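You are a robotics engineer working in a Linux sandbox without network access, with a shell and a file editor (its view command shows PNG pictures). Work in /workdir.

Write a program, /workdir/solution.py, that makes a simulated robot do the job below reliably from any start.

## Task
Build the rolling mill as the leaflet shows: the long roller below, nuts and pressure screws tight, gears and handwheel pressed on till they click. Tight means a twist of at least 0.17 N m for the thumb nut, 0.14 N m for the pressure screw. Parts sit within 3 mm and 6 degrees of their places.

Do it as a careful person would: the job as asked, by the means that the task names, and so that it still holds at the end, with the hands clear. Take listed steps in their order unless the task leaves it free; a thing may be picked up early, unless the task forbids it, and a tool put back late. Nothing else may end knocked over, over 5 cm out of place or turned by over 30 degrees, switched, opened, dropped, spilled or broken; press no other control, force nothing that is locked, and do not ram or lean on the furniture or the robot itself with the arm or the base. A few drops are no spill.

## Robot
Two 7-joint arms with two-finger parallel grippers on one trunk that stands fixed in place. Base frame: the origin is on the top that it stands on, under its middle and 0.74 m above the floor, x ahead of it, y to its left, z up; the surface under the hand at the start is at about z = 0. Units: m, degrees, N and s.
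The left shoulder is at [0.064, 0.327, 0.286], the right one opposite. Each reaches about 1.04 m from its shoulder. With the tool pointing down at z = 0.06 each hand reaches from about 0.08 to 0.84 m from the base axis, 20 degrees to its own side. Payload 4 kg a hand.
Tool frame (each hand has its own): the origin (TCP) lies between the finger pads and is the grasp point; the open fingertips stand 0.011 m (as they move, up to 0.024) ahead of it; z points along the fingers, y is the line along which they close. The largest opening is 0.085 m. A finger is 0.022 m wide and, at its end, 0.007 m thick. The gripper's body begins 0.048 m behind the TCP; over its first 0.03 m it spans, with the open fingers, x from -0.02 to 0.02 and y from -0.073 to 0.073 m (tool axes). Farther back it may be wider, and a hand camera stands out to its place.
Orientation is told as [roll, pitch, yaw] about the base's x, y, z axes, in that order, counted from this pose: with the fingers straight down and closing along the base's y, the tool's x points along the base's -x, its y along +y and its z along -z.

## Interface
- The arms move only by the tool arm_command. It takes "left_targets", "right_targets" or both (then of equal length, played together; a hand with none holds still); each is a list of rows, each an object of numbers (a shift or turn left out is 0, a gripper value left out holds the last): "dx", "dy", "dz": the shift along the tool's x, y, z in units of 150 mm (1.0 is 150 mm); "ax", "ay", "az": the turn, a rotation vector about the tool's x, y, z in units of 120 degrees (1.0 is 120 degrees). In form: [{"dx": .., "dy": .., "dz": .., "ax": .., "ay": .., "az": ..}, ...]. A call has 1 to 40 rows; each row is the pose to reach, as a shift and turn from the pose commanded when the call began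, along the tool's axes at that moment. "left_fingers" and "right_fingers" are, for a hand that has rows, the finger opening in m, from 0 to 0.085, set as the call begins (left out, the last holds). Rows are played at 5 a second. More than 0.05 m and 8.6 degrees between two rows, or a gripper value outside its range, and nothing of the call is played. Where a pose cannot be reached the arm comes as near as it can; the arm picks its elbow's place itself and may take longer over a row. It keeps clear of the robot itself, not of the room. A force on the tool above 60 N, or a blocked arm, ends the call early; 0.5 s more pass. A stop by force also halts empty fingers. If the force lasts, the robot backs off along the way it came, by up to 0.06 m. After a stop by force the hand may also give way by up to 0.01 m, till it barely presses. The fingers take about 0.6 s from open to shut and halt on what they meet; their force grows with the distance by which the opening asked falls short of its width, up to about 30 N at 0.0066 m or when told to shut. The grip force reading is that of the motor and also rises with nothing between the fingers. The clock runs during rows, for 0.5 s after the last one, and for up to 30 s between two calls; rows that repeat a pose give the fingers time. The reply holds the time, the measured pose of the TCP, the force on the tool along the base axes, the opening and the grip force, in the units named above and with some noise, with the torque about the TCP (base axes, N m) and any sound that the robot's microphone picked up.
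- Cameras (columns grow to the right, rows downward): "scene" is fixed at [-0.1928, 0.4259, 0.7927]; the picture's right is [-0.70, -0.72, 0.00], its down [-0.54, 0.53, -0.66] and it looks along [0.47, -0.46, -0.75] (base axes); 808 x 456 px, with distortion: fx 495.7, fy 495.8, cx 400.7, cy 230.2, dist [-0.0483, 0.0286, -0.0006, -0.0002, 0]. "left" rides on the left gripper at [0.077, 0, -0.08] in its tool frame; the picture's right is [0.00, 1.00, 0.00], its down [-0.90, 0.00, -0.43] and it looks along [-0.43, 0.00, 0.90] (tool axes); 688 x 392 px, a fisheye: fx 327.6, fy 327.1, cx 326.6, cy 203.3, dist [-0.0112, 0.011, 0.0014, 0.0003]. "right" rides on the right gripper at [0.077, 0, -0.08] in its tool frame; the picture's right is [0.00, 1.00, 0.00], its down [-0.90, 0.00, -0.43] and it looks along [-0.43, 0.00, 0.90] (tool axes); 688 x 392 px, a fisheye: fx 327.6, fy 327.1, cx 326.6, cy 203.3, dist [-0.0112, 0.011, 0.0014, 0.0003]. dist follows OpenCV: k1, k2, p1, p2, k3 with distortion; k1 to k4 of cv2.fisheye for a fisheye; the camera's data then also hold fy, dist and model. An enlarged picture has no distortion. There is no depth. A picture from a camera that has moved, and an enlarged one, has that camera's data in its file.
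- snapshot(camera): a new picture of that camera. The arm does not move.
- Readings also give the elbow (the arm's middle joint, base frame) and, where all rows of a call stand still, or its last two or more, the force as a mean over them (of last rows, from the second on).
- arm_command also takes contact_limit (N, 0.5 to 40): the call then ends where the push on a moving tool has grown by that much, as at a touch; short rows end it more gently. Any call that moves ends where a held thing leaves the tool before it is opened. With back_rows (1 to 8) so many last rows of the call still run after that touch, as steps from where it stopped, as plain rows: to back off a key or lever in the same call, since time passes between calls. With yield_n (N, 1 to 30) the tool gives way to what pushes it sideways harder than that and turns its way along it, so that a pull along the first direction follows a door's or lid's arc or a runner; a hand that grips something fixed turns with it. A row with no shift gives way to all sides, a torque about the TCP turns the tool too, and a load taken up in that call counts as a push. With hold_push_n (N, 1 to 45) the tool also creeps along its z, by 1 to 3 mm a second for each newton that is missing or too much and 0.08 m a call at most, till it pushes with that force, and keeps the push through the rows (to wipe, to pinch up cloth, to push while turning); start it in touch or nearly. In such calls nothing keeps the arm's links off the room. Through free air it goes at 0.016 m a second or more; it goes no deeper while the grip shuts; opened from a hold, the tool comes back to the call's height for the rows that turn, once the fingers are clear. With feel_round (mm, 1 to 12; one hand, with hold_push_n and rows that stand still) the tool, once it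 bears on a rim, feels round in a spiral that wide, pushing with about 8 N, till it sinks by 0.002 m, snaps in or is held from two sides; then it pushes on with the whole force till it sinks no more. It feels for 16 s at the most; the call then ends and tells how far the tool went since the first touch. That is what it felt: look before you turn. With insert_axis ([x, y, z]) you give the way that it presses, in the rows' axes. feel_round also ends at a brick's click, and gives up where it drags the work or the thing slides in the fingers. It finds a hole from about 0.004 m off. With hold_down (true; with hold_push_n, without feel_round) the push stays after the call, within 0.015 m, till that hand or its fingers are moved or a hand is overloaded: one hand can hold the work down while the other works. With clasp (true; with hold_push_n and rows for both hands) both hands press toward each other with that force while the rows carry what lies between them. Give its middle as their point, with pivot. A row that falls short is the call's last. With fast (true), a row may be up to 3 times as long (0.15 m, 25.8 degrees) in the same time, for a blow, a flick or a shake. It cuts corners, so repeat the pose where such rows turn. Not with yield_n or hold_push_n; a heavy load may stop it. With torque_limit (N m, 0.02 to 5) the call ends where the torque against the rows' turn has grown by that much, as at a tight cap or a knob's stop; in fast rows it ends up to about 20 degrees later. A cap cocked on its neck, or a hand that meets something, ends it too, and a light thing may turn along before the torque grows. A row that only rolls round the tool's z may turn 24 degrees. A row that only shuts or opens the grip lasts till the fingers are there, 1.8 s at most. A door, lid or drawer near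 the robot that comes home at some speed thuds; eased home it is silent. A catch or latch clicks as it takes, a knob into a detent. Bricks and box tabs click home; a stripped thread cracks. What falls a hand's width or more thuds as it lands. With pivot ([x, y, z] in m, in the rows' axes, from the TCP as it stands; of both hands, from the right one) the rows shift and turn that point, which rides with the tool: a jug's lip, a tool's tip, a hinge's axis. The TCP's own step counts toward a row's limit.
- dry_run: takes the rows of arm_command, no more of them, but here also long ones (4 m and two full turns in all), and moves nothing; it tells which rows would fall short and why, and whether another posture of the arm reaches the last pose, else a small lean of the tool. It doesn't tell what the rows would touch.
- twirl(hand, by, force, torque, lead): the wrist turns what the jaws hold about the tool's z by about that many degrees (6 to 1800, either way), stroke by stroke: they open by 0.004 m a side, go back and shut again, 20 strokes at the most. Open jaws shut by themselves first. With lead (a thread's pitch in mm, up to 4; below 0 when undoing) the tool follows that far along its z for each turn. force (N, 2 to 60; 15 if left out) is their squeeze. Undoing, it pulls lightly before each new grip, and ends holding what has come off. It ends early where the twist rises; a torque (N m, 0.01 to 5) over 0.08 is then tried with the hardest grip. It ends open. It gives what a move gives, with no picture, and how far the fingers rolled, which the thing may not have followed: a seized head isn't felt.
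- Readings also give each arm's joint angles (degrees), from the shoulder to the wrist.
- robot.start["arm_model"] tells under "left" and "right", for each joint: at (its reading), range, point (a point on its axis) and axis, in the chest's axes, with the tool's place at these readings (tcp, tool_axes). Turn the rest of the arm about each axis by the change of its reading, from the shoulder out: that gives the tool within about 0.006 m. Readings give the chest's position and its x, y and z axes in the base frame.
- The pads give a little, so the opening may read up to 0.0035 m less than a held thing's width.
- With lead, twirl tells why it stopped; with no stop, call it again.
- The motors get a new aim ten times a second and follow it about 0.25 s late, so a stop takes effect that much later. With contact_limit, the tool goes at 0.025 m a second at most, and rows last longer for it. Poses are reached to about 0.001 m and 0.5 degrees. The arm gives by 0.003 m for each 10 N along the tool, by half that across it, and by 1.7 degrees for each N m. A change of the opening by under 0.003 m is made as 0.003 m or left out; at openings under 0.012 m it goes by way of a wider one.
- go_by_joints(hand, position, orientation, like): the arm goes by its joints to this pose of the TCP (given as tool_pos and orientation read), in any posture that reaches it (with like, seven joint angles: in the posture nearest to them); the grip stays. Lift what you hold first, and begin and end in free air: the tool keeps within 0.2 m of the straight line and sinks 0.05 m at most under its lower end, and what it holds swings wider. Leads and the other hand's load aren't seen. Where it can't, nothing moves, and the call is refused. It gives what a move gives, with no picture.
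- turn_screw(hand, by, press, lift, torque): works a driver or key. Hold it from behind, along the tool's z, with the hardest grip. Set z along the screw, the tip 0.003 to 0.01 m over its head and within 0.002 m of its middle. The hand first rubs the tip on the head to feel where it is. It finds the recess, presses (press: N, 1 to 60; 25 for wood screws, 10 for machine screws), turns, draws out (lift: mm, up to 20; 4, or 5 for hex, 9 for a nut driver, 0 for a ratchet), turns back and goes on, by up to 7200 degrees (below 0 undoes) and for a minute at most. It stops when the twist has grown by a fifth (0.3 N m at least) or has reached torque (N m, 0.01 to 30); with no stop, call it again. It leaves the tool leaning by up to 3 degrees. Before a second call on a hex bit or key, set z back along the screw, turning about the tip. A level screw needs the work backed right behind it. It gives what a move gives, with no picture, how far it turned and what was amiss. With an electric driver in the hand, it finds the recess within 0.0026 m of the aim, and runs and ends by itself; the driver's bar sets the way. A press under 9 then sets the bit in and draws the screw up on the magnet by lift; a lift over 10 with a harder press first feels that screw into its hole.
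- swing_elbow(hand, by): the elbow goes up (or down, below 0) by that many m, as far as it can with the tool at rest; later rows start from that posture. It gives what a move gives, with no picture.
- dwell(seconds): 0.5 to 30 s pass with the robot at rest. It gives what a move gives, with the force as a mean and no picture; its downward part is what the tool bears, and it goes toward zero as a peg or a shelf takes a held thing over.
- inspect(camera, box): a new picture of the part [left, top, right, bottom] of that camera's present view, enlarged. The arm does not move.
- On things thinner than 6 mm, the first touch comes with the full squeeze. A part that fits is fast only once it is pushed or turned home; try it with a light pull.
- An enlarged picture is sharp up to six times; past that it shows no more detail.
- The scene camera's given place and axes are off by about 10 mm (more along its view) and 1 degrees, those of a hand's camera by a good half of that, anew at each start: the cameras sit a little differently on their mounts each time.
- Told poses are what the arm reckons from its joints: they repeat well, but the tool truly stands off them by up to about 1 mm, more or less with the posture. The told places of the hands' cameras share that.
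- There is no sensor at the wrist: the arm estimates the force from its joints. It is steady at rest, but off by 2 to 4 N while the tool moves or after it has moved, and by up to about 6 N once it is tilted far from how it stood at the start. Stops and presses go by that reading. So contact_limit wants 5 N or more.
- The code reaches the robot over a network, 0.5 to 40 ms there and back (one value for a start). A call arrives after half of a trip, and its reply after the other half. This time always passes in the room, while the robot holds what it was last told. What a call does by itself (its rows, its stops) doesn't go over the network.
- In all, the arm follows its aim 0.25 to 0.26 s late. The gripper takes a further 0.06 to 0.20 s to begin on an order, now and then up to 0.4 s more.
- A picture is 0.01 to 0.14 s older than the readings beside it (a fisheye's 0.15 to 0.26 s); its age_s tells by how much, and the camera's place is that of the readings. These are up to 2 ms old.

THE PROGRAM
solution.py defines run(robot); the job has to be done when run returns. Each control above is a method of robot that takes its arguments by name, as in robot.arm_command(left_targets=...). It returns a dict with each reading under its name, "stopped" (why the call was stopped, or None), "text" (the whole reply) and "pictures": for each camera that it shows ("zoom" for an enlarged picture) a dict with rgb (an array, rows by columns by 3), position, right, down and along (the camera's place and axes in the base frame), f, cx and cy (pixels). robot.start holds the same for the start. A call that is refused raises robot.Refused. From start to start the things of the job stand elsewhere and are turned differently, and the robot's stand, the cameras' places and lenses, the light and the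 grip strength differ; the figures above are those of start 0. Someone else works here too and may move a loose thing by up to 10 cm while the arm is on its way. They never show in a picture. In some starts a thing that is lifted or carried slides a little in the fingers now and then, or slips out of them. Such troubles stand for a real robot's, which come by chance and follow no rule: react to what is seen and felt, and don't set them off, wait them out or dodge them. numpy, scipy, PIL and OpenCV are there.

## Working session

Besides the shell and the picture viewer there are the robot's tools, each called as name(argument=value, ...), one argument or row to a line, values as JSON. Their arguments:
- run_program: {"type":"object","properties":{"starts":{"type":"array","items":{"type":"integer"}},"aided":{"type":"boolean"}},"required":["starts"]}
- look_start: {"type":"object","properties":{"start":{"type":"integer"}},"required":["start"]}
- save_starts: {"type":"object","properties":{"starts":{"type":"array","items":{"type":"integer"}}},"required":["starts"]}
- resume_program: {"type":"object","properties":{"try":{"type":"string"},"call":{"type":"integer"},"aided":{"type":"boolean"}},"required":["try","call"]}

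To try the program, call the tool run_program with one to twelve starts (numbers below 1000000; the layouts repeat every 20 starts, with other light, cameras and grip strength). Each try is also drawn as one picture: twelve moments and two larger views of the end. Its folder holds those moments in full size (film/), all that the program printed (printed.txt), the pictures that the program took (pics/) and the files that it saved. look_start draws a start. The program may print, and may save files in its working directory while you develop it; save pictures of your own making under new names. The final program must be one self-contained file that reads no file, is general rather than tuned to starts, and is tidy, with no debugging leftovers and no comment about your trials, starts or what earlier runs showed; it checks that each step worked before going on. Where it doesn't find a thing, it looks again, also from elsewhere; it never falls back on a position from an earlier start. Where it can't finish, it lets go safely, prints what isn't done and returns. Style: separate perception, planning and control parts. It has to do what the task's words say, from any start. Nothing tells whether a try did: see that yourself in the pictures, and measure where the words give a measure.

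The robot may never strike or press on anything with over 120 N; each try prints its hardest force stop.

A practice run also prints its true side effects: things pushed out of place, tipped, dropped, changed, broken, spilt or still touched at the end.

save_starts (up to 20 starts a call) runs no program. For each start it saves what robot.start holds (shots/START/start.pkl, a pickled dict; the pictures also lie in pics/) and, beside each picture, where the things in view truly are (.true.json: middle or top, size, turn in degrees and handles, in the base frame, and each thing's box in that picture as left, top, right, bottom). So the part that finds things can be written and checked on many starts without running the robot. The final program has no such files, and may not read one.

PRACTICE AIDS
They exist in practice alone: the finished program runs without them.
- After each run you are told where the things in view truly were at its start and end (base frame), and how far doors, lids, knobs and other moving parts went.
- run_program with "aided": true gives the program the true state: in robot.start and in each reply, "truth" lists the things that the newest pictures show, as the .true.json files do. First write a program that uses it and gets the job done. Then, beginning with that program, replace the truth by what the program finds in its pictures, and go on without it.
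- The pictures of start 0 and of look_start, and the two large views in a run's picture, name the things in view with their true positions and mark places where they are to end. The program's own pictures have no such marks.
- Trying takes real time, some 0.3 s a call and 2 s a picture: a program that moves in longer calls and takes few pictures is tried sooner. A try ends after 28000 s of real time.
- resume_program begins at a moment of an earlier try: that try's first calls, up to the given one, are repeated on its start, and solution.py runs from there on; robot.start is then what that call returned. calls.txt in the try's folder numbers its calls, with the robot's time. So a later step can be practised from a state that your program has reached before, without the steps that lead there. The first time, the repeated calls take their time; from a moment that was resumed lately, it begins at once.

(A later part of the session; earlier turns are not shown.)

```bash
cd /workdir && wc -l src/*.py && cat dev/build.py && cat src/a_geometry.py
```

```text
   271 src/a_geometry.py
   402 src/b_models.py
   252 src/c_perception.py
   275 src/d_recognition.py
    95 src/e_planning.py
   272 src/f_grasping.py
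   191 src/g_control.py
   385 src/h_job.py
  2143 total
"""build.py [--resume state.pkl] [extra files]: concatenates src (and extras) to solution.py"""
import sys,glob,base64,pickle
a=sys.argv[1:]; res=''
if a and a[0]=='--resume':
    raw=open(a[1],'rb').read(); res=base64.b64encode(raw).decode(); print('resume at call',pickle.loads(raw)['n']); a=a[2:]
parts=[open(f).read() for f in sorted(glob.glob('/workdir/src/*.py'))]+([f'\nRESUME = {res!r}\n'] if a else [])+[open(f).read() for f in a]
open('/workdir/solution.py','w').write(''.join(parts))
"""Builds the rolling mill of the leaflet with a two-armed robot.

Lengths are in millimetres and angles in degrees; only the Hand class speaks the robot's
units. A pose is a 4 x 4 matrix. The file has five parts: geometry, models, perception,
planning and control.
"""
import itertools
import re
from collections import Counter
from contextlib import contextmanager
from dataclasses import dataclass
from functools import cached_property, lru_cache

import cv2
import numpy as np
from scipy.optimize import least_squares
from scipy.spatial.transform import Rotation

# ======================================================================================
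# Geometry
# ======================================================================================

X, Y, Z = np.eye(3)


def unit(vector):
    return vector / np.maximum(np.linalg.norm(vector, axis=-1, keepdims=True), 1e-9)


def pose_of(rotation=np.eye(3), place=(0, 0, 0)):
    pose = np.eye(4)
    pose[:3, :3], pose[:3, 3] = rotation, place
    return pose


def shift(x=0.0, y=0.0, z=0.0):
    return pose_of(place=(x, y, z))


def turn(axis, degrees):
    return pose_of(cv2.Rodrigues(unit(axis) * np.radians(degrees))[0])


def twist(step):
    """The pose for a shift and a rotation vector, six numbers in all."""
    return pose_of(cv2.Rodrigues(np.radians(step[3:6]))[0], step[:3])


def rotation_vector(rotation):
    return Rotation.from_matrix(rotation).as_rotvec(degrees=True)


def inverse(pose):
    return pose_of(pose[:3, :3].T, -pose[:3, :3].T @ pose[:3, 3])


def apply(pose, points):
    return points @ pose[:3, :3].T + pose[:3, 3]


def moved(pose, by):
    """The pose, shifted along the base axes."""
    return shift(*by) @ pose


def gap_between(a, b):
    """How far apart two poses are: (millimetres, degrees)."""
    cosine = (np.trace(a[:3, :3].T @ b[:3, :3]) - 1) / 2
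    return np.linalg.norm(a[:3, 3] - b[:3, 3]), np.degrees(np.arccos(np.clip(cosine, -1, 1)))


def angle_between(a, b):
    return np.degrees(np.arccos(np.clip(unit(a) @ unit(b), -1, 1)))


def turn_onto(a, b):
    """The least turn that brings direction a onto direction b."""
    axis = np.cross(a, b)
    if np.linalg.norm(axis) < 1e-6:
        axis = np.cross(a, np.eye(3)[np.argmin(np.abs(a))])
    return turn(axis, angle_between(a, b))


def slanted(heading, slant):
    """The direction that is turned from straight down towards the heading by so much."""
    return apply(turn(Z, heading) @ turn(Y, -slant), -Z)


def blend(a, b, share):
    rotation = twist(np.r_[0, 0, 0, share * rotation_vector(a[:3, :3].T @ b[:3, :3])])
    return pose_of((a @ rotation)[:3, :3], a[:3, 3] + share * (b[:3, 3] - a[:3, 3]))


def straight_between(start, end, step):
    """Poses on the straight way to the end, at most step and 5 degrees apart."""
    distance, angle = gap_between(start, end)
    count = int(max(distance / step, angle / 5)) + 1
    return [blend(start, end, (k + 1) / count) for k in range(count)]


def spaced(low, high, step):
    """Middles of equal pieces of a stretch, none longer than step."""
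    count = max(1, int(np.ceil(abs(high - low) / step)))
    return low + (high - low) * (np.arange(count) + 0.5) / count


def line_samples(start, end, step):
    """Points on a line, with its direction and a direction across it."""
    start, end = np.asarray(start, float), np.asarray(end, float)
    length = np.linalg.norm(end - start)
    along = (end - start) / length
    points = start + spaced(0, length, step)[:, None] * along
    across = np.eye(3)[np.argmin(np.abs(along))]
    return np.stack(np.broadcast_arrays(points, along, across), axis=1)


class Box:
    def __init__(self, xs, ys, zs):
        self.low, self.high = np.sort(np.array([xs, ys, zs], float), axis=1).T

    def distance(self, points):
        x, y, z = (np.abs(points[..., k] - (self.low[k] + self.high[k]) / 2)
                   - (self.high[k] - self.low[k]) / 2 for k in range(3))
        outside = np.sqrt(np.maximum(x, 0) ** 2 + np.maximum(y, 0) ** 2 + np.maximum(z, 0) ** 2)
        return outside + np.minimum(np.maximum(np.maximum(x, y), z), 0)

    def corners(self):
        return np.array(list(itertools.product(*zip(self.low, self.high))))

    def creases(self, step):
        pairs = itertools.combinations(self.corners(), 2)
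        return np.concatenate([line_samples(a, b, step) for a, b in pairs if np.sum(a != b) == 1])

    def limbs(self, eye, step):
        return np.zeros((0, 3, 3))

    def skin(self, step):
        ticks = [np.linspace(a, b, 1 + int(np.ceil((b - a) / step))) for a, b in zip(self.low, self.high)]
        points = np.stack(np.meshgrid(*ticks), axis=-1).reshape(-1, 3)
        return points[self.distance(points) > -1e-6]


class Rod:
    """A cylinder or cone along one of the axes, from span[0] to span[1]."""

    def __init__(self, span, radius, end_radius=None, at=(0, 0), axis=2):
        self.span, self.radii = np.array(span, float), np.array([radius, end_radius or radius], float)
        self.axis, self.others = axis, [k for k in range(3) if k != axis]
        self.origin = np.zeros(3)
        self.origin[self.others] = at
        reach = np.full(3, self.radii.max())
        self.low, self.high = self.origin - reach, self.origin + reach
        self.low[axis], self.high[axis] = self.span

    def distance(self, points):
        height = points[..., self.axis]
        a, b = (points[..., k] - self.origin[k] for k in self.others)
        share = np.clip((height - self.span[0]) / (self.span[1] - self.span[0]), 0, 1)
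        side = np.sqrt(a * a + b * b) - self.radii[0] - share * (self.radii[1] - self.radii[0])
        end = np.maximum(self.span[0] - height, height - self.span[1])
        outside = np.sqrt(np.maximum(side, 0) ** 2 + np.maximum(end, 0) ** 2)
        return outside + np.minimum(np.maximum(side, end), 0)

    def _ring(self, height, radius, angles):
        axis, (u, v) = np.eye(3)[self.axis], np.eye(3)[self.others]
        outward = np.cos(angles)[:, None] * u + np.sin(angles)[:, None] * v
        points = self.origin + height * axis + radius * outward
        return np.stack([points, np.cross(axis, outward), outward], axis=1)

    def corners(self):
        angles = spaced(0, 2 * np.pi, np.pi / 8)
        return np.concatenate([self._ring(h, r, angles)[:, 0] for h, r in zip(self.span, self.radii)])

    def creases(self, step):
        return np.concatenate([self._ring(h, r, spaced(0, 2 * np.pi, step / r))
                               for h, r in zip(self.span, self.radii)])

    def limbs(self, eye, step):
        """The two lines along which the side is seen edge-on."""
        a, b = (eye - self.origin)[self.others]
        slope = (self.radii[1] - self.radii[0]) / (self.span[1] - self.span[0])
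        cosine = (self.radii[0] + slope * (eye[self.axis] - self.span[0])) / max(np.hypot(a, b), 1e-6)
        if abs(cosine) > 0.5:
            return np.zeros((0, 3, 3))
        angles = np.arctan2(b, a) + np.array([-1, 1]) * np.arccos(cosine)
        starts, ends = (self._ring(h, r, angles)[:, 0] for h, r in zip(self.span, self.radii))
        return np.concatenate([line_samples(start, end, step) for start, end in zip(starts, ends)])

    def skin(self, step):
        shares = np.linspace(0, 1, 1 + int(np.ceil(np.ptp(self.span) / step)))
        rings = [(np.interp(s, (0, 1), self.span), np.interp(s, (0, 1), self.radii)) for s in shares]
        rings += [(h, r) for h, full in zip(self.span, self.radii) for r in np.arange(full - step, 0.1, -step)]
        return np.concatenate([self._ring(h, r, spaced(0, 2 * np.pi, min(step / r, 1)))[:, 0] for h, r in rings])


class Shape:
    """Boxes and rods joined together, less some hollows; lines are further visible edges."""

    def __init__(self, solids, hollows=(), lines=(), step=1.5):
        self.solids, self.hollows, self.lines, self.step = list(solids), list(hollows), lines, step
        self.low = np.min([solid.low for solid in self.solids], axis=0)
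        self.high = np.max([solid.high for solid in self.solids], axis=0)
        self.bounds = Box(*zip(self.low, self.high))

    def distance(self, points):
        """Signed distance from the surface, below zero inside."""
        result = self.solids[0].distance(points)
        for solid in self.solids[1:]:
            result = np.minimum(result, solid.distance(points))
        for hollow in self.hollows:
            result = np.maximum(result, -hollow.distance(points))
        return result

    @cached_property
    def corners(self):
        return np.concatenate([solid.corners() for solid in self.solids])

    @cached_property
    def radius(self):
        return np.linalg.norm(self.corners, axis=1).max()

    @lru_cache(maxsize=None)
    def skin(self, step):
        """Points on the outer surface."""
        points = np.concatenate([solid.skin(step) for solid in self.solids])
        return points[np.abs(self.distance(points)) < 1e-3]

    @cached_property
    def core(self):
        """Points that lie well inside."""
        points = np.stack(np.meshgrid(*map(spaced, self.low, self.high, (2, 2, 2))), axis=-1).reshape(-1, 3)
        return points[self.distance(points) < -2]

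    @cached_property
    def creases(self):
        """Samples (point, direction, direction across) of the edges at which the surface bends."""
        samples = np.concatenate([piece.creases(self.step) for piece in self.solids + self.hollows]
                                 + [line_samples(a, b, self.step) for a, b in self.lines])
        angles = spaced(0, 2 * np.pi, np.pi / 6)[:, None, None]
        around = np.cos(angles) * samples[:, 2] + np.sin(angles) * np.cross(samples[:, 1], samples[:, 2])
        inside = np.sum(self.distance(samples[:, 0] + 0.2 * around) < 0, axis=0)
        samples = samples[inside % 6 != 0]
        return samples[np.unique(np.round(samples[:, 0], 1), axis=0, return_index=True)[1]]

    def hides(self, points, eye, depth=0.1):
        """Which of the points can't be seen from the eye because the shape is in the way."""
        rays = unit(eye - points)
        safe = np.where(np.abs(rays) < 1e-6, 1e-6, rays)
        walls = (np.array([self.low, self.high])[:, None] - points) / safe
        travel, end = np.maximum(walls.min(axis=0).max(axis=1), 0.6), walls.max(axis=0).min(axis=1)
        end = np.minimum(end, np.linalg.norm(eye - points, axis=1))
        hidden = np.zeros(len(points), bool)
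        live = np.flatnonzero(travel < end)
        ahead = np.arange(6)[:, None]
        stride = 0.7
        while len(live):
            distances = self.distance(points[live] + (travel[live] + stride * ahead)[..., None] * rays[live])
            hidden[live] = distances.min(axis=0) < -depth
            travel[live] += 5 * stride + np.maximum(distances[-1], stride)
            live = live[~hidden[live] & (travel[live] < end[live])]
            stride = 2.0
        return hidden

    def edges_seen_from(self, eye):
        """Points and directions of the edges and outlines that show from the eye."""
        limbs = np.concatenate([solid.limbs(eye, self.step) for solid in self.solids])
        samples = np.concatenate([self.creases, limbs[np.abs(self.distance(limbs[:, 0])) < 0.05]])
        slanted = np.abs(np.sum(unit(eye - samples[:, 0]) * samples[:, 1], axis=1)) < 0.97
        samples = samples[slanted]
        samples = samples[~self.hides(samples[:, 0], eye)]
        return samples[:, 0], samples[:, 1]
```

```bash
cd /workdir && cat src/b_models.py
```

```text
@dataclass(eq=False)
class Body:
    """A shape somewhere on the bench; kind tells which part of the mill it is, if any."""
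    shape: Shape
    pose: np.ndarray
    kind: "Kind" = None

    @property
    def place(self):
        return self.pose[:3, 3]

    def distance(self, points):
        return self.shape.distance(apply(inverse(self.pose), points))

    def hides(self, points, eye):
        back = inverse(self.pose)
        return self.shape.hides(apply(back, points), apply(back, eye))

    def at(self, pose):
        return Body(self.shape, pose, self.kind)


def distances(points, bodies, enough):
    """How far each point is from the nearest of the bodies, or enough if that is less."""
    least, reach = np.full(len(points), float(enough)), max(enough, 0)
    middle = (points.min(axis=0) + points.max(axis=0)) / 2
    spread = np.linalg.norm(np.ptp(points, axis=0)) / 2
    for body in bodies:
        if np.linalg.norm(body.place - middle) < spread + body.shape.radius + reach:
            local = apply(inverse(body.pose), points)
            near = np.all((local > body.shape.low - reach) & (local < body.shape.high + reach), axis=1)
            if near.any():
                least[near] = np.minimum(least[near], body.shape.distance(local[near]))
    return least


def clearance(points, bodies, enough):
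    return distances(points, bodies, enough).min()


# ======================================================================================
# Models: the shapes of the kit and of the gripper, and what the leaflet asks for
# ======================================================================================
# The bench's axes have their origin on the table under the middle of the mill's frame;
# x points towards the leaflet and the shafts point along -y.

BOTH = (-1, 1)
BOARD_TOP = 12.0
HOUSING_Y = 41.72
STUD_X = 23.05
SILL_TOP = 45.55
POST_TOP = 109.4
STUD_TOP = 131.8
SHORT_HALF, TALL_HALF = 6.93, 15.25
LOWER_AXIS = SILL_TOP + 2 * SHORT_HALF
UPPER_AXIS = LOWER_AXIS + 2 * TALL_HALF
BRIDGE_THICKNESS, BOSS_TOP = 10.14, 13.28
SCREW_MIDDLE = 133.2
JOURNAL_END, SHORT_END, LONG_END = 54.2, 66.8, 82.8
GEAR_HALF, HUB_HALF = 5.5, 7.0
ALONG_SHAFT = turn(X, 90)
UPSIDE_DOWN = STRAIGHT_DOWN = turn(Y, 180)
WIDE_OPEN = 85.0
CAMERA_PLACE = np.array([77.0, 0, -81])
CLEAR_SIGHT = np.array([-0.225, 0, 0.974])
PARKED_ANGLES = np.array([0, 0, 0, 85, 0, 30, 0])


def centred(x, y, zs):
    return Box((-x, x), (-y, y), zs)


def frame_shape():
    solids = [centred(63.15, 64.1, (BOARD_TOP, 15)), centred(53.75, 54.36, (BOARD_TOP, 26))]
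    for side in BOTH:
        ys = side * HOUSING_Y + np.array([-7.62, 7.62])
        solids.append(Box((-13.58, 13.58), ys, (26, SILL_TOP)))
        for end in BOTH:
            top = STUD_TOP - 1.5 if end * side < 0 else 116
            solids += [Box((end * 13.58, end * 32.25), ys, (26, POST_TOP)),
                       Rod((POST_TOP, top), 3, at=(end * STUD_X, side * HOUSING_Y))]
    return Shape(solids, step=2.5)


def block_shape(half, grooved_faces):
    flanges = [Box((-16.8, 16.8), (side * 8.47, side * 11.4), (-half, half)) for side in BOTH]
    grooves = [Rod((-11.41, 11.41), 7.15, at=(0, face * (half + 0.1)), axis=1) for face in grooved_faces]
    lips = [((end * 7.15, -11.4, face * half), (end * 7.15, 11.4, face * half))
            for end in BOTH for face in grooved_faces]
    return Shape([centred(13, 11.4, (-half, half))] + flanges, grooves, lips, step=1.2)


def roller_shape(shaft_end):
    return Shape([Rod((-29.3, 29.3), 15), Rod((-53.2, -29.3), 6.93), Rod((29.3, JOURNAL_END), 6.93),
                  Rod((JOURNAL_END, shaft_end), 4.9)], step=2)


def bridge_shape():
    solids, hollows = [centred(14.76, HOUSING_Y - 9.84, (0, BRIDGE_THICKNESS))], []
    for y in (-HOUSING_Y, HOUSING_Y):
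        solids += [Box((-32.7, 32.7), (y - 9.84, y + 9.84), (0, BRIDGE_THICKNESS)),
                   Rod((BRIDGE_THICKNESS, BOSS_TOP), 9, at=(0, y))]
        hollows += [Rod((-0.01, BOSS_TOP + 0.01), 5.25, at=(0, y))]
        hollows += [Rod((-0.01, BRIDGE_THICKNESS + 0.01), 3.47, at=(end * STUD_X, y)) for end in BOTH]
    return Shape(solids, hollows)


def nut_shape():
    return Shape([Rod((0, 5), 6.7), Rod((5, 15), 12.1, 11.65)], [Rod((-0.01, 15.01), 3.2)], step=1.2)


def screw_shape():
    return Shape([Rod((15.1, 28), 14.8, 13.9), Rod((-10.8, 15.1), 7), Rod((-26, -10.8), 3.93),
                  Rod((-28, -26), 2, 3.93)], step=1.2)


def gear_shape():
    return Shape([Rod((-GEAR_HALF, GEAR_HALF), 15.3)], [Rod((-5.51, 5.51), 5.2)], step=1.2)


def wheel_shape():
    dishes = [Rod((face * 2, face * 6.01)[::face], 28) for face in BOTH]
    rim = [Rod((-6, -4.4), 35.9, 37.5), Rod((-4.4, 4.4), 37.5), Rod((4.4, 6), 37.5, 35.9)]
    return Shape(rim, dishes + [Rod((-6.01, 6.01), 6.25)], step=2)


def fingertip(opening):
    """How far ahead of the tool's origin the fingers end."""
    return np.sqrt(57.15 ** 2 - (opening / 2 - 5.5) ** 2) - 32.8


@lru_cache(maxsize=None)
def gripper_parts(opening):
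    """The fingers, the knuckles and the rest of the hand, in the tool's axes."""
    half, tip = opening / 2, fingertip(opening)
    fingers, knuckles = [], [centred(12, 42, (-100, -48))]
    for side in BOTH:
        fingers += [Box((-11, 11), (side * half, side * (half + 7)), (tip - 37.5, tip)),
                    Box((-6.5, 6.5), (side * (half + 7), side * (half + 13.5)), (tip - 45, tip - 6.5))]
        knuckles += [Box((-13.5, 13.5), (side * (half + 1), side * (half + 20)), (tip - 58, tip - 37.5)),
                     Box((-13.5, 13.5), (side * (half + 1), side * (half + 32)), (tip - 58, tip - 44)),
                     Box((-19.5, 19.5), (side * 8, side * max(65, half + 32)), (-100, tip - 58))]
    rest = [Rod((-310, -100), 40), Box((-56, -30), (-16, 16), (-121, -83)),
            Box((62, 100), (-16, 16), (-117, -82)), Box((30, 83), (-16, 16), (-133, -105)),
            Box((35, 83), (-46, 46), (-172, -133))]
    return Shape(fingers), Shape(knuckles), Shape(rest)


@lru_cache(maxsize=None)
def gripper_skins(opening):
    return [part.skin(step) for part, step in zip(gripper_parts(opening), (2.8, 5, 11))]


@dataclass(frozen=True, eq=False)
class Pinch:
    """A family of grips: the jaws close along across, on both sides of the middle."""
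    across: np.ndarray
    width: float
    bites: tuple
    middle: tuple = (0, 0, 0)
    sidesteps: tuple = (0,)
    cost: float = 0.0


@dataclass(frozen=True, eq=False)
class Kind:
    """A sort of part. It can lie with any of its rests on top. Its flips and, if it is round, all
    turns about z leave it looking the same. Bronze, brass and red paint are warm in colour."""
    name: str
    shape: Shape
    pinches: tuple
    rests: tuple
    flips: tuple = ()
    is_round: bool = False
    is_warm: bool = False

    @cached_property
    def symmetries(self):
        spins = [turn(Z, angle) for angle in range(0, 360, 15 if self.is_round else 360)]
        return np.array([flip @ spin for flip in (np.eye(4), *self.flips) for spin in spins])

    def at(self, pose):
        return Body(self.shape, pose, self)

    def spun_upright(self, pose):
        """The same pose; a round part is counted so that its x points as far up as it can."""
        return pose @ turn(Z, np.degrees(np.arctan2(pose[2, 1], pose[2, 0]))) if self.is_round else pose

    def nearest_alike(self, pose, model):
        """Of the poses that look the same as the given one, that which is nearest to the model."""
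        poses = [pose @ flip for flip in (np.eye(4), *self.flips)]
        if self.is_round:
            poses = [pose_of((turn_onto(model[:3, 2], p[:3, 2]) @ model)[:3, :3], p[:3, 3]) for p in poses]
        return min(poses, key=lambda p: gap_between(p, model)[1])


HALF_TURN = turn(Z, 180)
ROLLER_PINCHES = (Pinch(Y, 30, (12, 8)),)
GEAR_PINCHES = (Pinch(Y, 30, (6, 3.5), sidesteps=(-8.5, -6, 6, 8.5)),)
SHORT_BLOCK_PINCHES = (Pinch(Y, 22.8, (5, 2.5, 0)), Pinch(X, 33.6, (5, 0, -3), cost=3), Pinch(Z, 13.9, (8, 3), cost=3))
TALL_BLOCK_PINCHES = (Pinch(Y, 22.8, (6, -2.5, -5)), Pinch(X, 33.6, (6, 2, -2), cost=3),
                      Pinch(Z, 30.5, (6, 2, -2), cost=3))
SCREW_PINCHES = (Pinch(Y, 30, (7, 4), (0, 0, 21.5)), Pinch(Y, 14, (4, 2), (0, 0, -5), (-7, 0, 7), cost=6))
SHORT_BLOCK = Kind("short bearing block", block_shape(SHORT_HALF, (1,)), SHORT_BLOCK_PINCHES, (Z, X, Y, -Z),
                   (HALF_TURN,), is_warm=True)
TALL_BLOCK = Kind("tall bearing block", block_shape(TALL_HALF, BOTH), TALL_BLOCK_PINCHES, (Z, X, Y),
                  (HALF_TURN, turn(X, 180), UPSIDE_DOWN), is_warm=True)
LONG_ROLLER = Kind("long roller", roller_shape(LONG_END), ROLLER_PINCHES, (X,), is_round=True)
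SHORT_ROLLER = Kind("short roller", roller_shape(SHORT_END), ROLLER_PINCHES, (X,), is_round=True)
BRIDGE = Kind("top bridge", bridge_shape(), (Pinch(X, 29.5, (5, 3.5), (0, 0, 5)),), (Z, -Z, X), (HALF_TURN,))
NUT = Kind("thumb nut", nut_shape(), (Pinch(Y, 24.4, (4, 2), (0, 0, 10), (-6, 0, 6)),), (Z, X, -Z),
           is_round=True, is_warm=True)
SCREW = Kind("pressure screw", screw_shape(), SCREW_PINCHES, (slanted(0, 105), -Z), is_round=True)
BRASS_GEAR = Kind("brass gear", gear_shape(), GEAR_PINCHES, (Z,), (UPSIDE_DOWN,), is_round=True, is_warm=True)
BLACK_GEAR = Kind("black gear", gear_shape(), GEAR_PINCHES, (Z,), (UPSIDE_DOWN,), is_round=True)
WHEEL = Kind("handwheel", wheel_shape(), (Pinch(Y, 75, (10, 6, 3.5), sidesteps=(-8.5, 0, 8.5)),), (Z,),
             (UPSIDE_DOWN,), is_round=True, is_warm=True)

FRAME = Body(frame_shape(), np.eye(4))
BOARD = Body(Shape([Box((-135, 113), (-328, 329), (0, BOARD_TOP))], step=6), np.eye(4))
TABLE = Body(Shape([Box((-360, 400), (-570, 600), (-40, 0))]), np.eye(4))
CUPS = [Body(Shape([Rod((0, 17.8), 12)], [Rod((0, 17.81), 4.4)]), shift(-107.8, y, BOARD_TOP))
        for y in (28.0, -32.6)]


def kit_fixtures():
    """What is fixed to the board besides the frame: cups, pins, cradles, bars and holders."""
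    cradle = Shape([Box((end * 15.5, end * 19.3), (side * 19.1, side * 24.7), (0, 15.7))
                    for end in BOTH for side in BOTH])
    pin = Shape([Rod((0, 8), 2.3)])
    bars = Shape([Box((-28, 28), (side * 32, side * 38), (0, 8)) for side in BOTH])
    gear_holder = Shape([centred(16.4, 9.9, (0, 7.5))], [centred(14.1, 6.3, (0, 7.51))])
    wheel_holder = Shape([centred(33, 11.5, (0, 13.3))], [centred(29, 7.6, (0, 13.31))])
    layout = [(cradle, 55, 220), (cradle, 75, -200.4), (pin, -108, 84.6), (pin, -108, -90), (bars, -2, -200.3),
              (gear_holder, -80, -176), (gear_holder, -80, -231), (wheel_holder, -80, -292)]
    return CUPS + [Body(shape, shift(x, y, BOARD_TOP)) for shape, x, y in layout]


def parts_in_holders():
    """The large parts, as they would lie in the kit's holders."""
    return [LONG_ROLLER.at(shift(55, 220, 27) @ ALONG_SHAFT), SHORT_ROLLER.at(shift(75, -200.4, 27) @ ALONG_SHAFT),
            BRIDGE.at(shift(-2, -200.3, 20)), BRASS_GEAR.at(shift(-80, -176, 27) @ ALONG_SHAFT),
            BLACK_GEAR.at(shift(-80, -231, 27) @ ALONG_SHAFT), WHEEL.at(shift(-80, -292, 49.5) @ ALONG_SHAFT)]


@dataclass(frozen=True, eq=False)
class Seat:
    """A place for a part. The part comes from the side that way points to. Counted from the
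    seat, it is free of all around it at clear, meets its guide at entry, and may be let go at
    any of the drops. Some are fastened over the last stretch, the catch: by a thread of that
    lead, which is tight at that torque, or else by a push that ends in a click."""
    name: str
    kind: Kind
    pose: np.ndarray
    clear: float
    entry: float = 0.0
    drops: tuple = (0,)
    way: tuple = (0, 0, 1)
    catch: float = 0.0
    lead: float = 0.0
    torque: float = 0.0

    def out(self, pose, distance):
        return moved(pose, distance * np.array(self.way))

    def rest_of_way(self, part):
        return np.clip((part.place - self.pose[:3, 3]) @ self.way, 0, self.entry)

    def misfit(self, part, rest=0.0):
        """By what distance and angle the part stands off the pose that is so far out of the seat."""
        return gap_between(self.kind.nearest_alike(part.pose, self.pose), self.out(self.pose, rest))

    def guides(self, part):
        """Whether the part has entered the guide, however far it has yet to go."""
        return part.kind is self.kind and np.all(np.less(self.misfit(part, self.rest_of_way(part)), (3, 12)))

    def holds(self, part):
        return np.all(np.less(self.misfit(part), (2.8, 5.5)))


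def leaflet_steps():
    """The seats of each step, in the leaflet's order."""
    def blocks(name, kind, centre, attitude, drops):
        bottom = centre - kind.shape.high[2]
        return [Seat(name, kind, shift(0, side * HOUSING_Y, centre) @ attitude, STUD_TOP + 10 - bottom,
                     POST_TOP - bottom, drops) for side in BOTH]

    def roller(kind, axis):
        return [Seat(kind.name, kind, shift(z=axis) @ ALONG_SHAFT, STUD_TOP + 25 - axis, 15, (0.5,))]

    def on_shaft(kind, axis, centre, shaft_end, half):
        entry = shaft_end + half - centre
        pose = shift(0, -centre, axis) @ ALONG_SHAFT
        return [Seat(kind.name, kind, pose, entry + 14, entry, way=(0, -1, 0), catch=2.5)]

    bridge_top = POST_TOP + BRIDGE_THICKNESS
    nuts = [Seat(NUT.name, NUT, shift(-side * STUD_X, side * HOUSING_Y, bridge_top),
                 STUD_TOP + 14 - bridge_top, STUD_TOP - bridge_top, catch=6.0, lead=1.0, torque=0.17)
            for side in BOTH]
    screws = [Seat(SCREW.name, SCREW, shift(0, side * HOUSING_Y, SCREW_MIDDLE), 44, 17.5,
                   catch=7.5, lead=1.25, torque=0.14) for side in BOTH]
    return [
        blocks("lower bearing block", SHORT_BLOCK, LOWER_AXIS - SHORT_HALF, np.eye(4), (0.5, 5, 10, 15, 20)),
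        roller(LONG_ROLLER, LOWER_AXIS),
        blocks("middle bearing block", TALL_BLOCK, LOWER_AXIS + TALL_HALF, np.eye(4), (0.5, 3, 6)),
        roller(SHORT_ROLLER, UPPER_AXIS),
        blocks("upper bearing block", SHORT_BLOCK, UPPER_AXIS + SHORT_HALF, UPSIDE_DOWN, (8, 9.5)),
        [Seat(BRIDGE.name, BRIDGE, shift(z=POST_TOP), STUD_TOP + 12 - POST_TOP, STUD_TOP - POST_TOP, (0.5,))],
        nuts,
        screws,
        on_shaft(BRASS_GEAR, LOWER_AXIS, JOURNAL_END + GEAR_HALF, LONG_END, GEAR_HALF)
        + on_shaft(BLACK_GEAR, UPPER_AXIS, JOURNAL_END + GEAR_HALF, SHORT_END, GEAR_HALF),
        on_shaft(WHEEL, LOWER_AXIS, JOURNAL_END + 2 * GEAR_HALF + HUB_HALF, LONG_END, HUB_HALF)]


SEATS = [seat for step in leaflet_steps() for seat in step]


def room_bodies():
    """The space that is left to the leaflet behind the board and to the wall on the right."""
    leaflet = Body(Shape([Box((0, 200), (-290, 290), (0, 370))]), shift(122, 0, 0) @ turn(Y, 26))
    wall = Body(Shape([Box((-600, 600), (-700, -580), (0, 1200))]), np.eye(4))
    return [leaflet, wall]


ROOM = room_bodies()


def trunk_shape(side):
    """The robot as the arm on that side finds it, with the other arm parked."""
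    return Shape([Rod((0, 70), 52), Box((-80, 75), (-32, 32), (70, 115)), Rod((115, 1000), 25),
                  Rod((0, 200), 47, at=(60, side * 330)), Rod((200, 340), 52, at=(60, side * 330)),
                  Rod((0, 200), 47, at=(60, -side * 330)), Rod((200, 750), 62, at=(60, -side * 330))])


class Arm:
    """The kinematics of one arm that holds its elbow up. Calibration finds its base on the
    bench, its joints' offsets, and the mount: the true camera in the told camera's axes."""

    def __init__(self, start, side):
        model = start["arm_model"][side]
        points, axes = 1000 * np.array(model["point"] + [model["tcp"]]), np.array(model["axis"], float)
        for k in reversed(range(7)):
            back = shift(*points[k]) @ turn(axes[k], -model["at"][k]) @ shift(*-points[k])
            points[k + 1:], axes[k + 1:] = apply(back, points[k + 1:]), axes[k + 1:] @ back[:3, :3].T
        points += 1000 * np.array(start["chest position"])
        self.signs = np.sign(axes[:, 1] + axes[:, 2])
        self.shoulder = np.r_[points[0, :2], points[1, 2]]
        self.upper, self.fore, self.last = np.diff(points[[1, 3, 5, 7], 2])
        self.side = np.sign(self.shoulder[1])
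        self.trunk = trunk_shape(self.side)
        self.base, self.mount, self.offsets = np.eye(4), np.eye(4), np.zeros(7)

    def angles(self, tools):
        """The joints' angles for tool poses on the bench, all counted about +z or +y."""
        tools = inverse(self.base) @ np.asarray(tools)
        x, y, z = (tools[:, :3, 3] - self.last * tools[:, :3, 2] - self.shoulder).T
        cosine = (x * x + y * y + z * z - self.upper ** 2 - self.fore ** 2) / (2 * self.upper * self.fore)
        heading, bend = np.arctan2(y, x), np.arccos(np.clip(cosine, -1, 1))
        lean = np.arctan2(np.hypot(x, y), z) - np.arctan2(self.fore * np.sin(bend), self.upper + self.fore * cosine)
        forearms = Rotation.from_euler("ZY", np.c_[heading, lean + bend]).inv().as_matrix()
        wrist = forearms @ tools[:, :3, :3] @ HALF_TURN[:3, :3]
        roll, spin = np.arctan2(wrist[:, 1, 2], wrist[:, 0, 2]), np.arctan2(wrist[:, 2, 1], -wrist[:, 2, 0])
        nod = np.arccos(np.clip(wrist[:, 2, 2], -1, 1))
        return np.degrees(np.c_[heading, lean, np.zeros_like(lean), bend, roll, nod, spin])

    def links(self, angles):
        """The tool's pose at these angles, and points on the arm's middle line."""
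        upper = self.base @ shift(*self.shoulder) @ turn(Z, angles[0]) @ turn(Y, angles[1])
        elbow = upper @ shift(z=self.upper) @ turn(Z, angles[2]) @ turn(Y, angles[3])
        wrist = elbow @ shift(z=self.fore) @ turn(Z, angles[4]) @ turn(Y, angles[5]) @ turn(Z, angles[6])
        spine = np.vstack([apply(upper, self.upper / 2 * Z), np.linspace(elbow[:3, 3], wrist[:3, 3], 5)])
        return wrist @ shift(z=self.last) @ HALF_TURN, spine

    def told_axes(self, told_tool):
        """What turns told poses into poses on the bench while the tool stands like this."""
        angles = self.angles([self.base @ told_tool])[0]
        return self.links(angles + self.offsets)[0] @ inverse(self.links(angles)[0]) @ self.base

    def strain(self, tools):
        """How awkward each pose is for the arm; infinite where it is out of reach."""
        heading, lean, _, bend, roll, nod, spin = np.abs(self.angles(tools)).T
        crossing = -self.side * apply(inverse(self.base), np.asarray(tools)[:, :3, 3])[:, 1]
        excess = np.array([(heading - 110) / 40, (lean - 100) / 15, (bend - 122) / 21, (35 - bend) / 20,
                           (roll - 80) / 70, (28 - nod) / 18, (nod - 100) / 12, (spin - 135) / 32,
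                           (crossing - 50) / 420])
        return np.where(excess.max(axis=0) < 1, 3 * np.sum(np.maximum(excess, 0) ** 2, axis=0), np.inf)

    def between(self, start, end):
        """The poses that the tool passes as the joints turn evenly from one pose to the other."""
        first, last = self.angles([start, end])
        count = int(max(gap_between(start, end)[0] / 12, np.abs(last - first).max() / 7)) + 2
        return [self.links(angles)[0] for angles in np.linspace(first, last, count)[1:]]

    def parked(self):
        """A pose high up and out of the other arm's way."""
        return self.links(PARKED_ANGLES)[0]

    def surroundings(self):
        return [Body(self.trunk, self.base), TABLE] + ROOM
```

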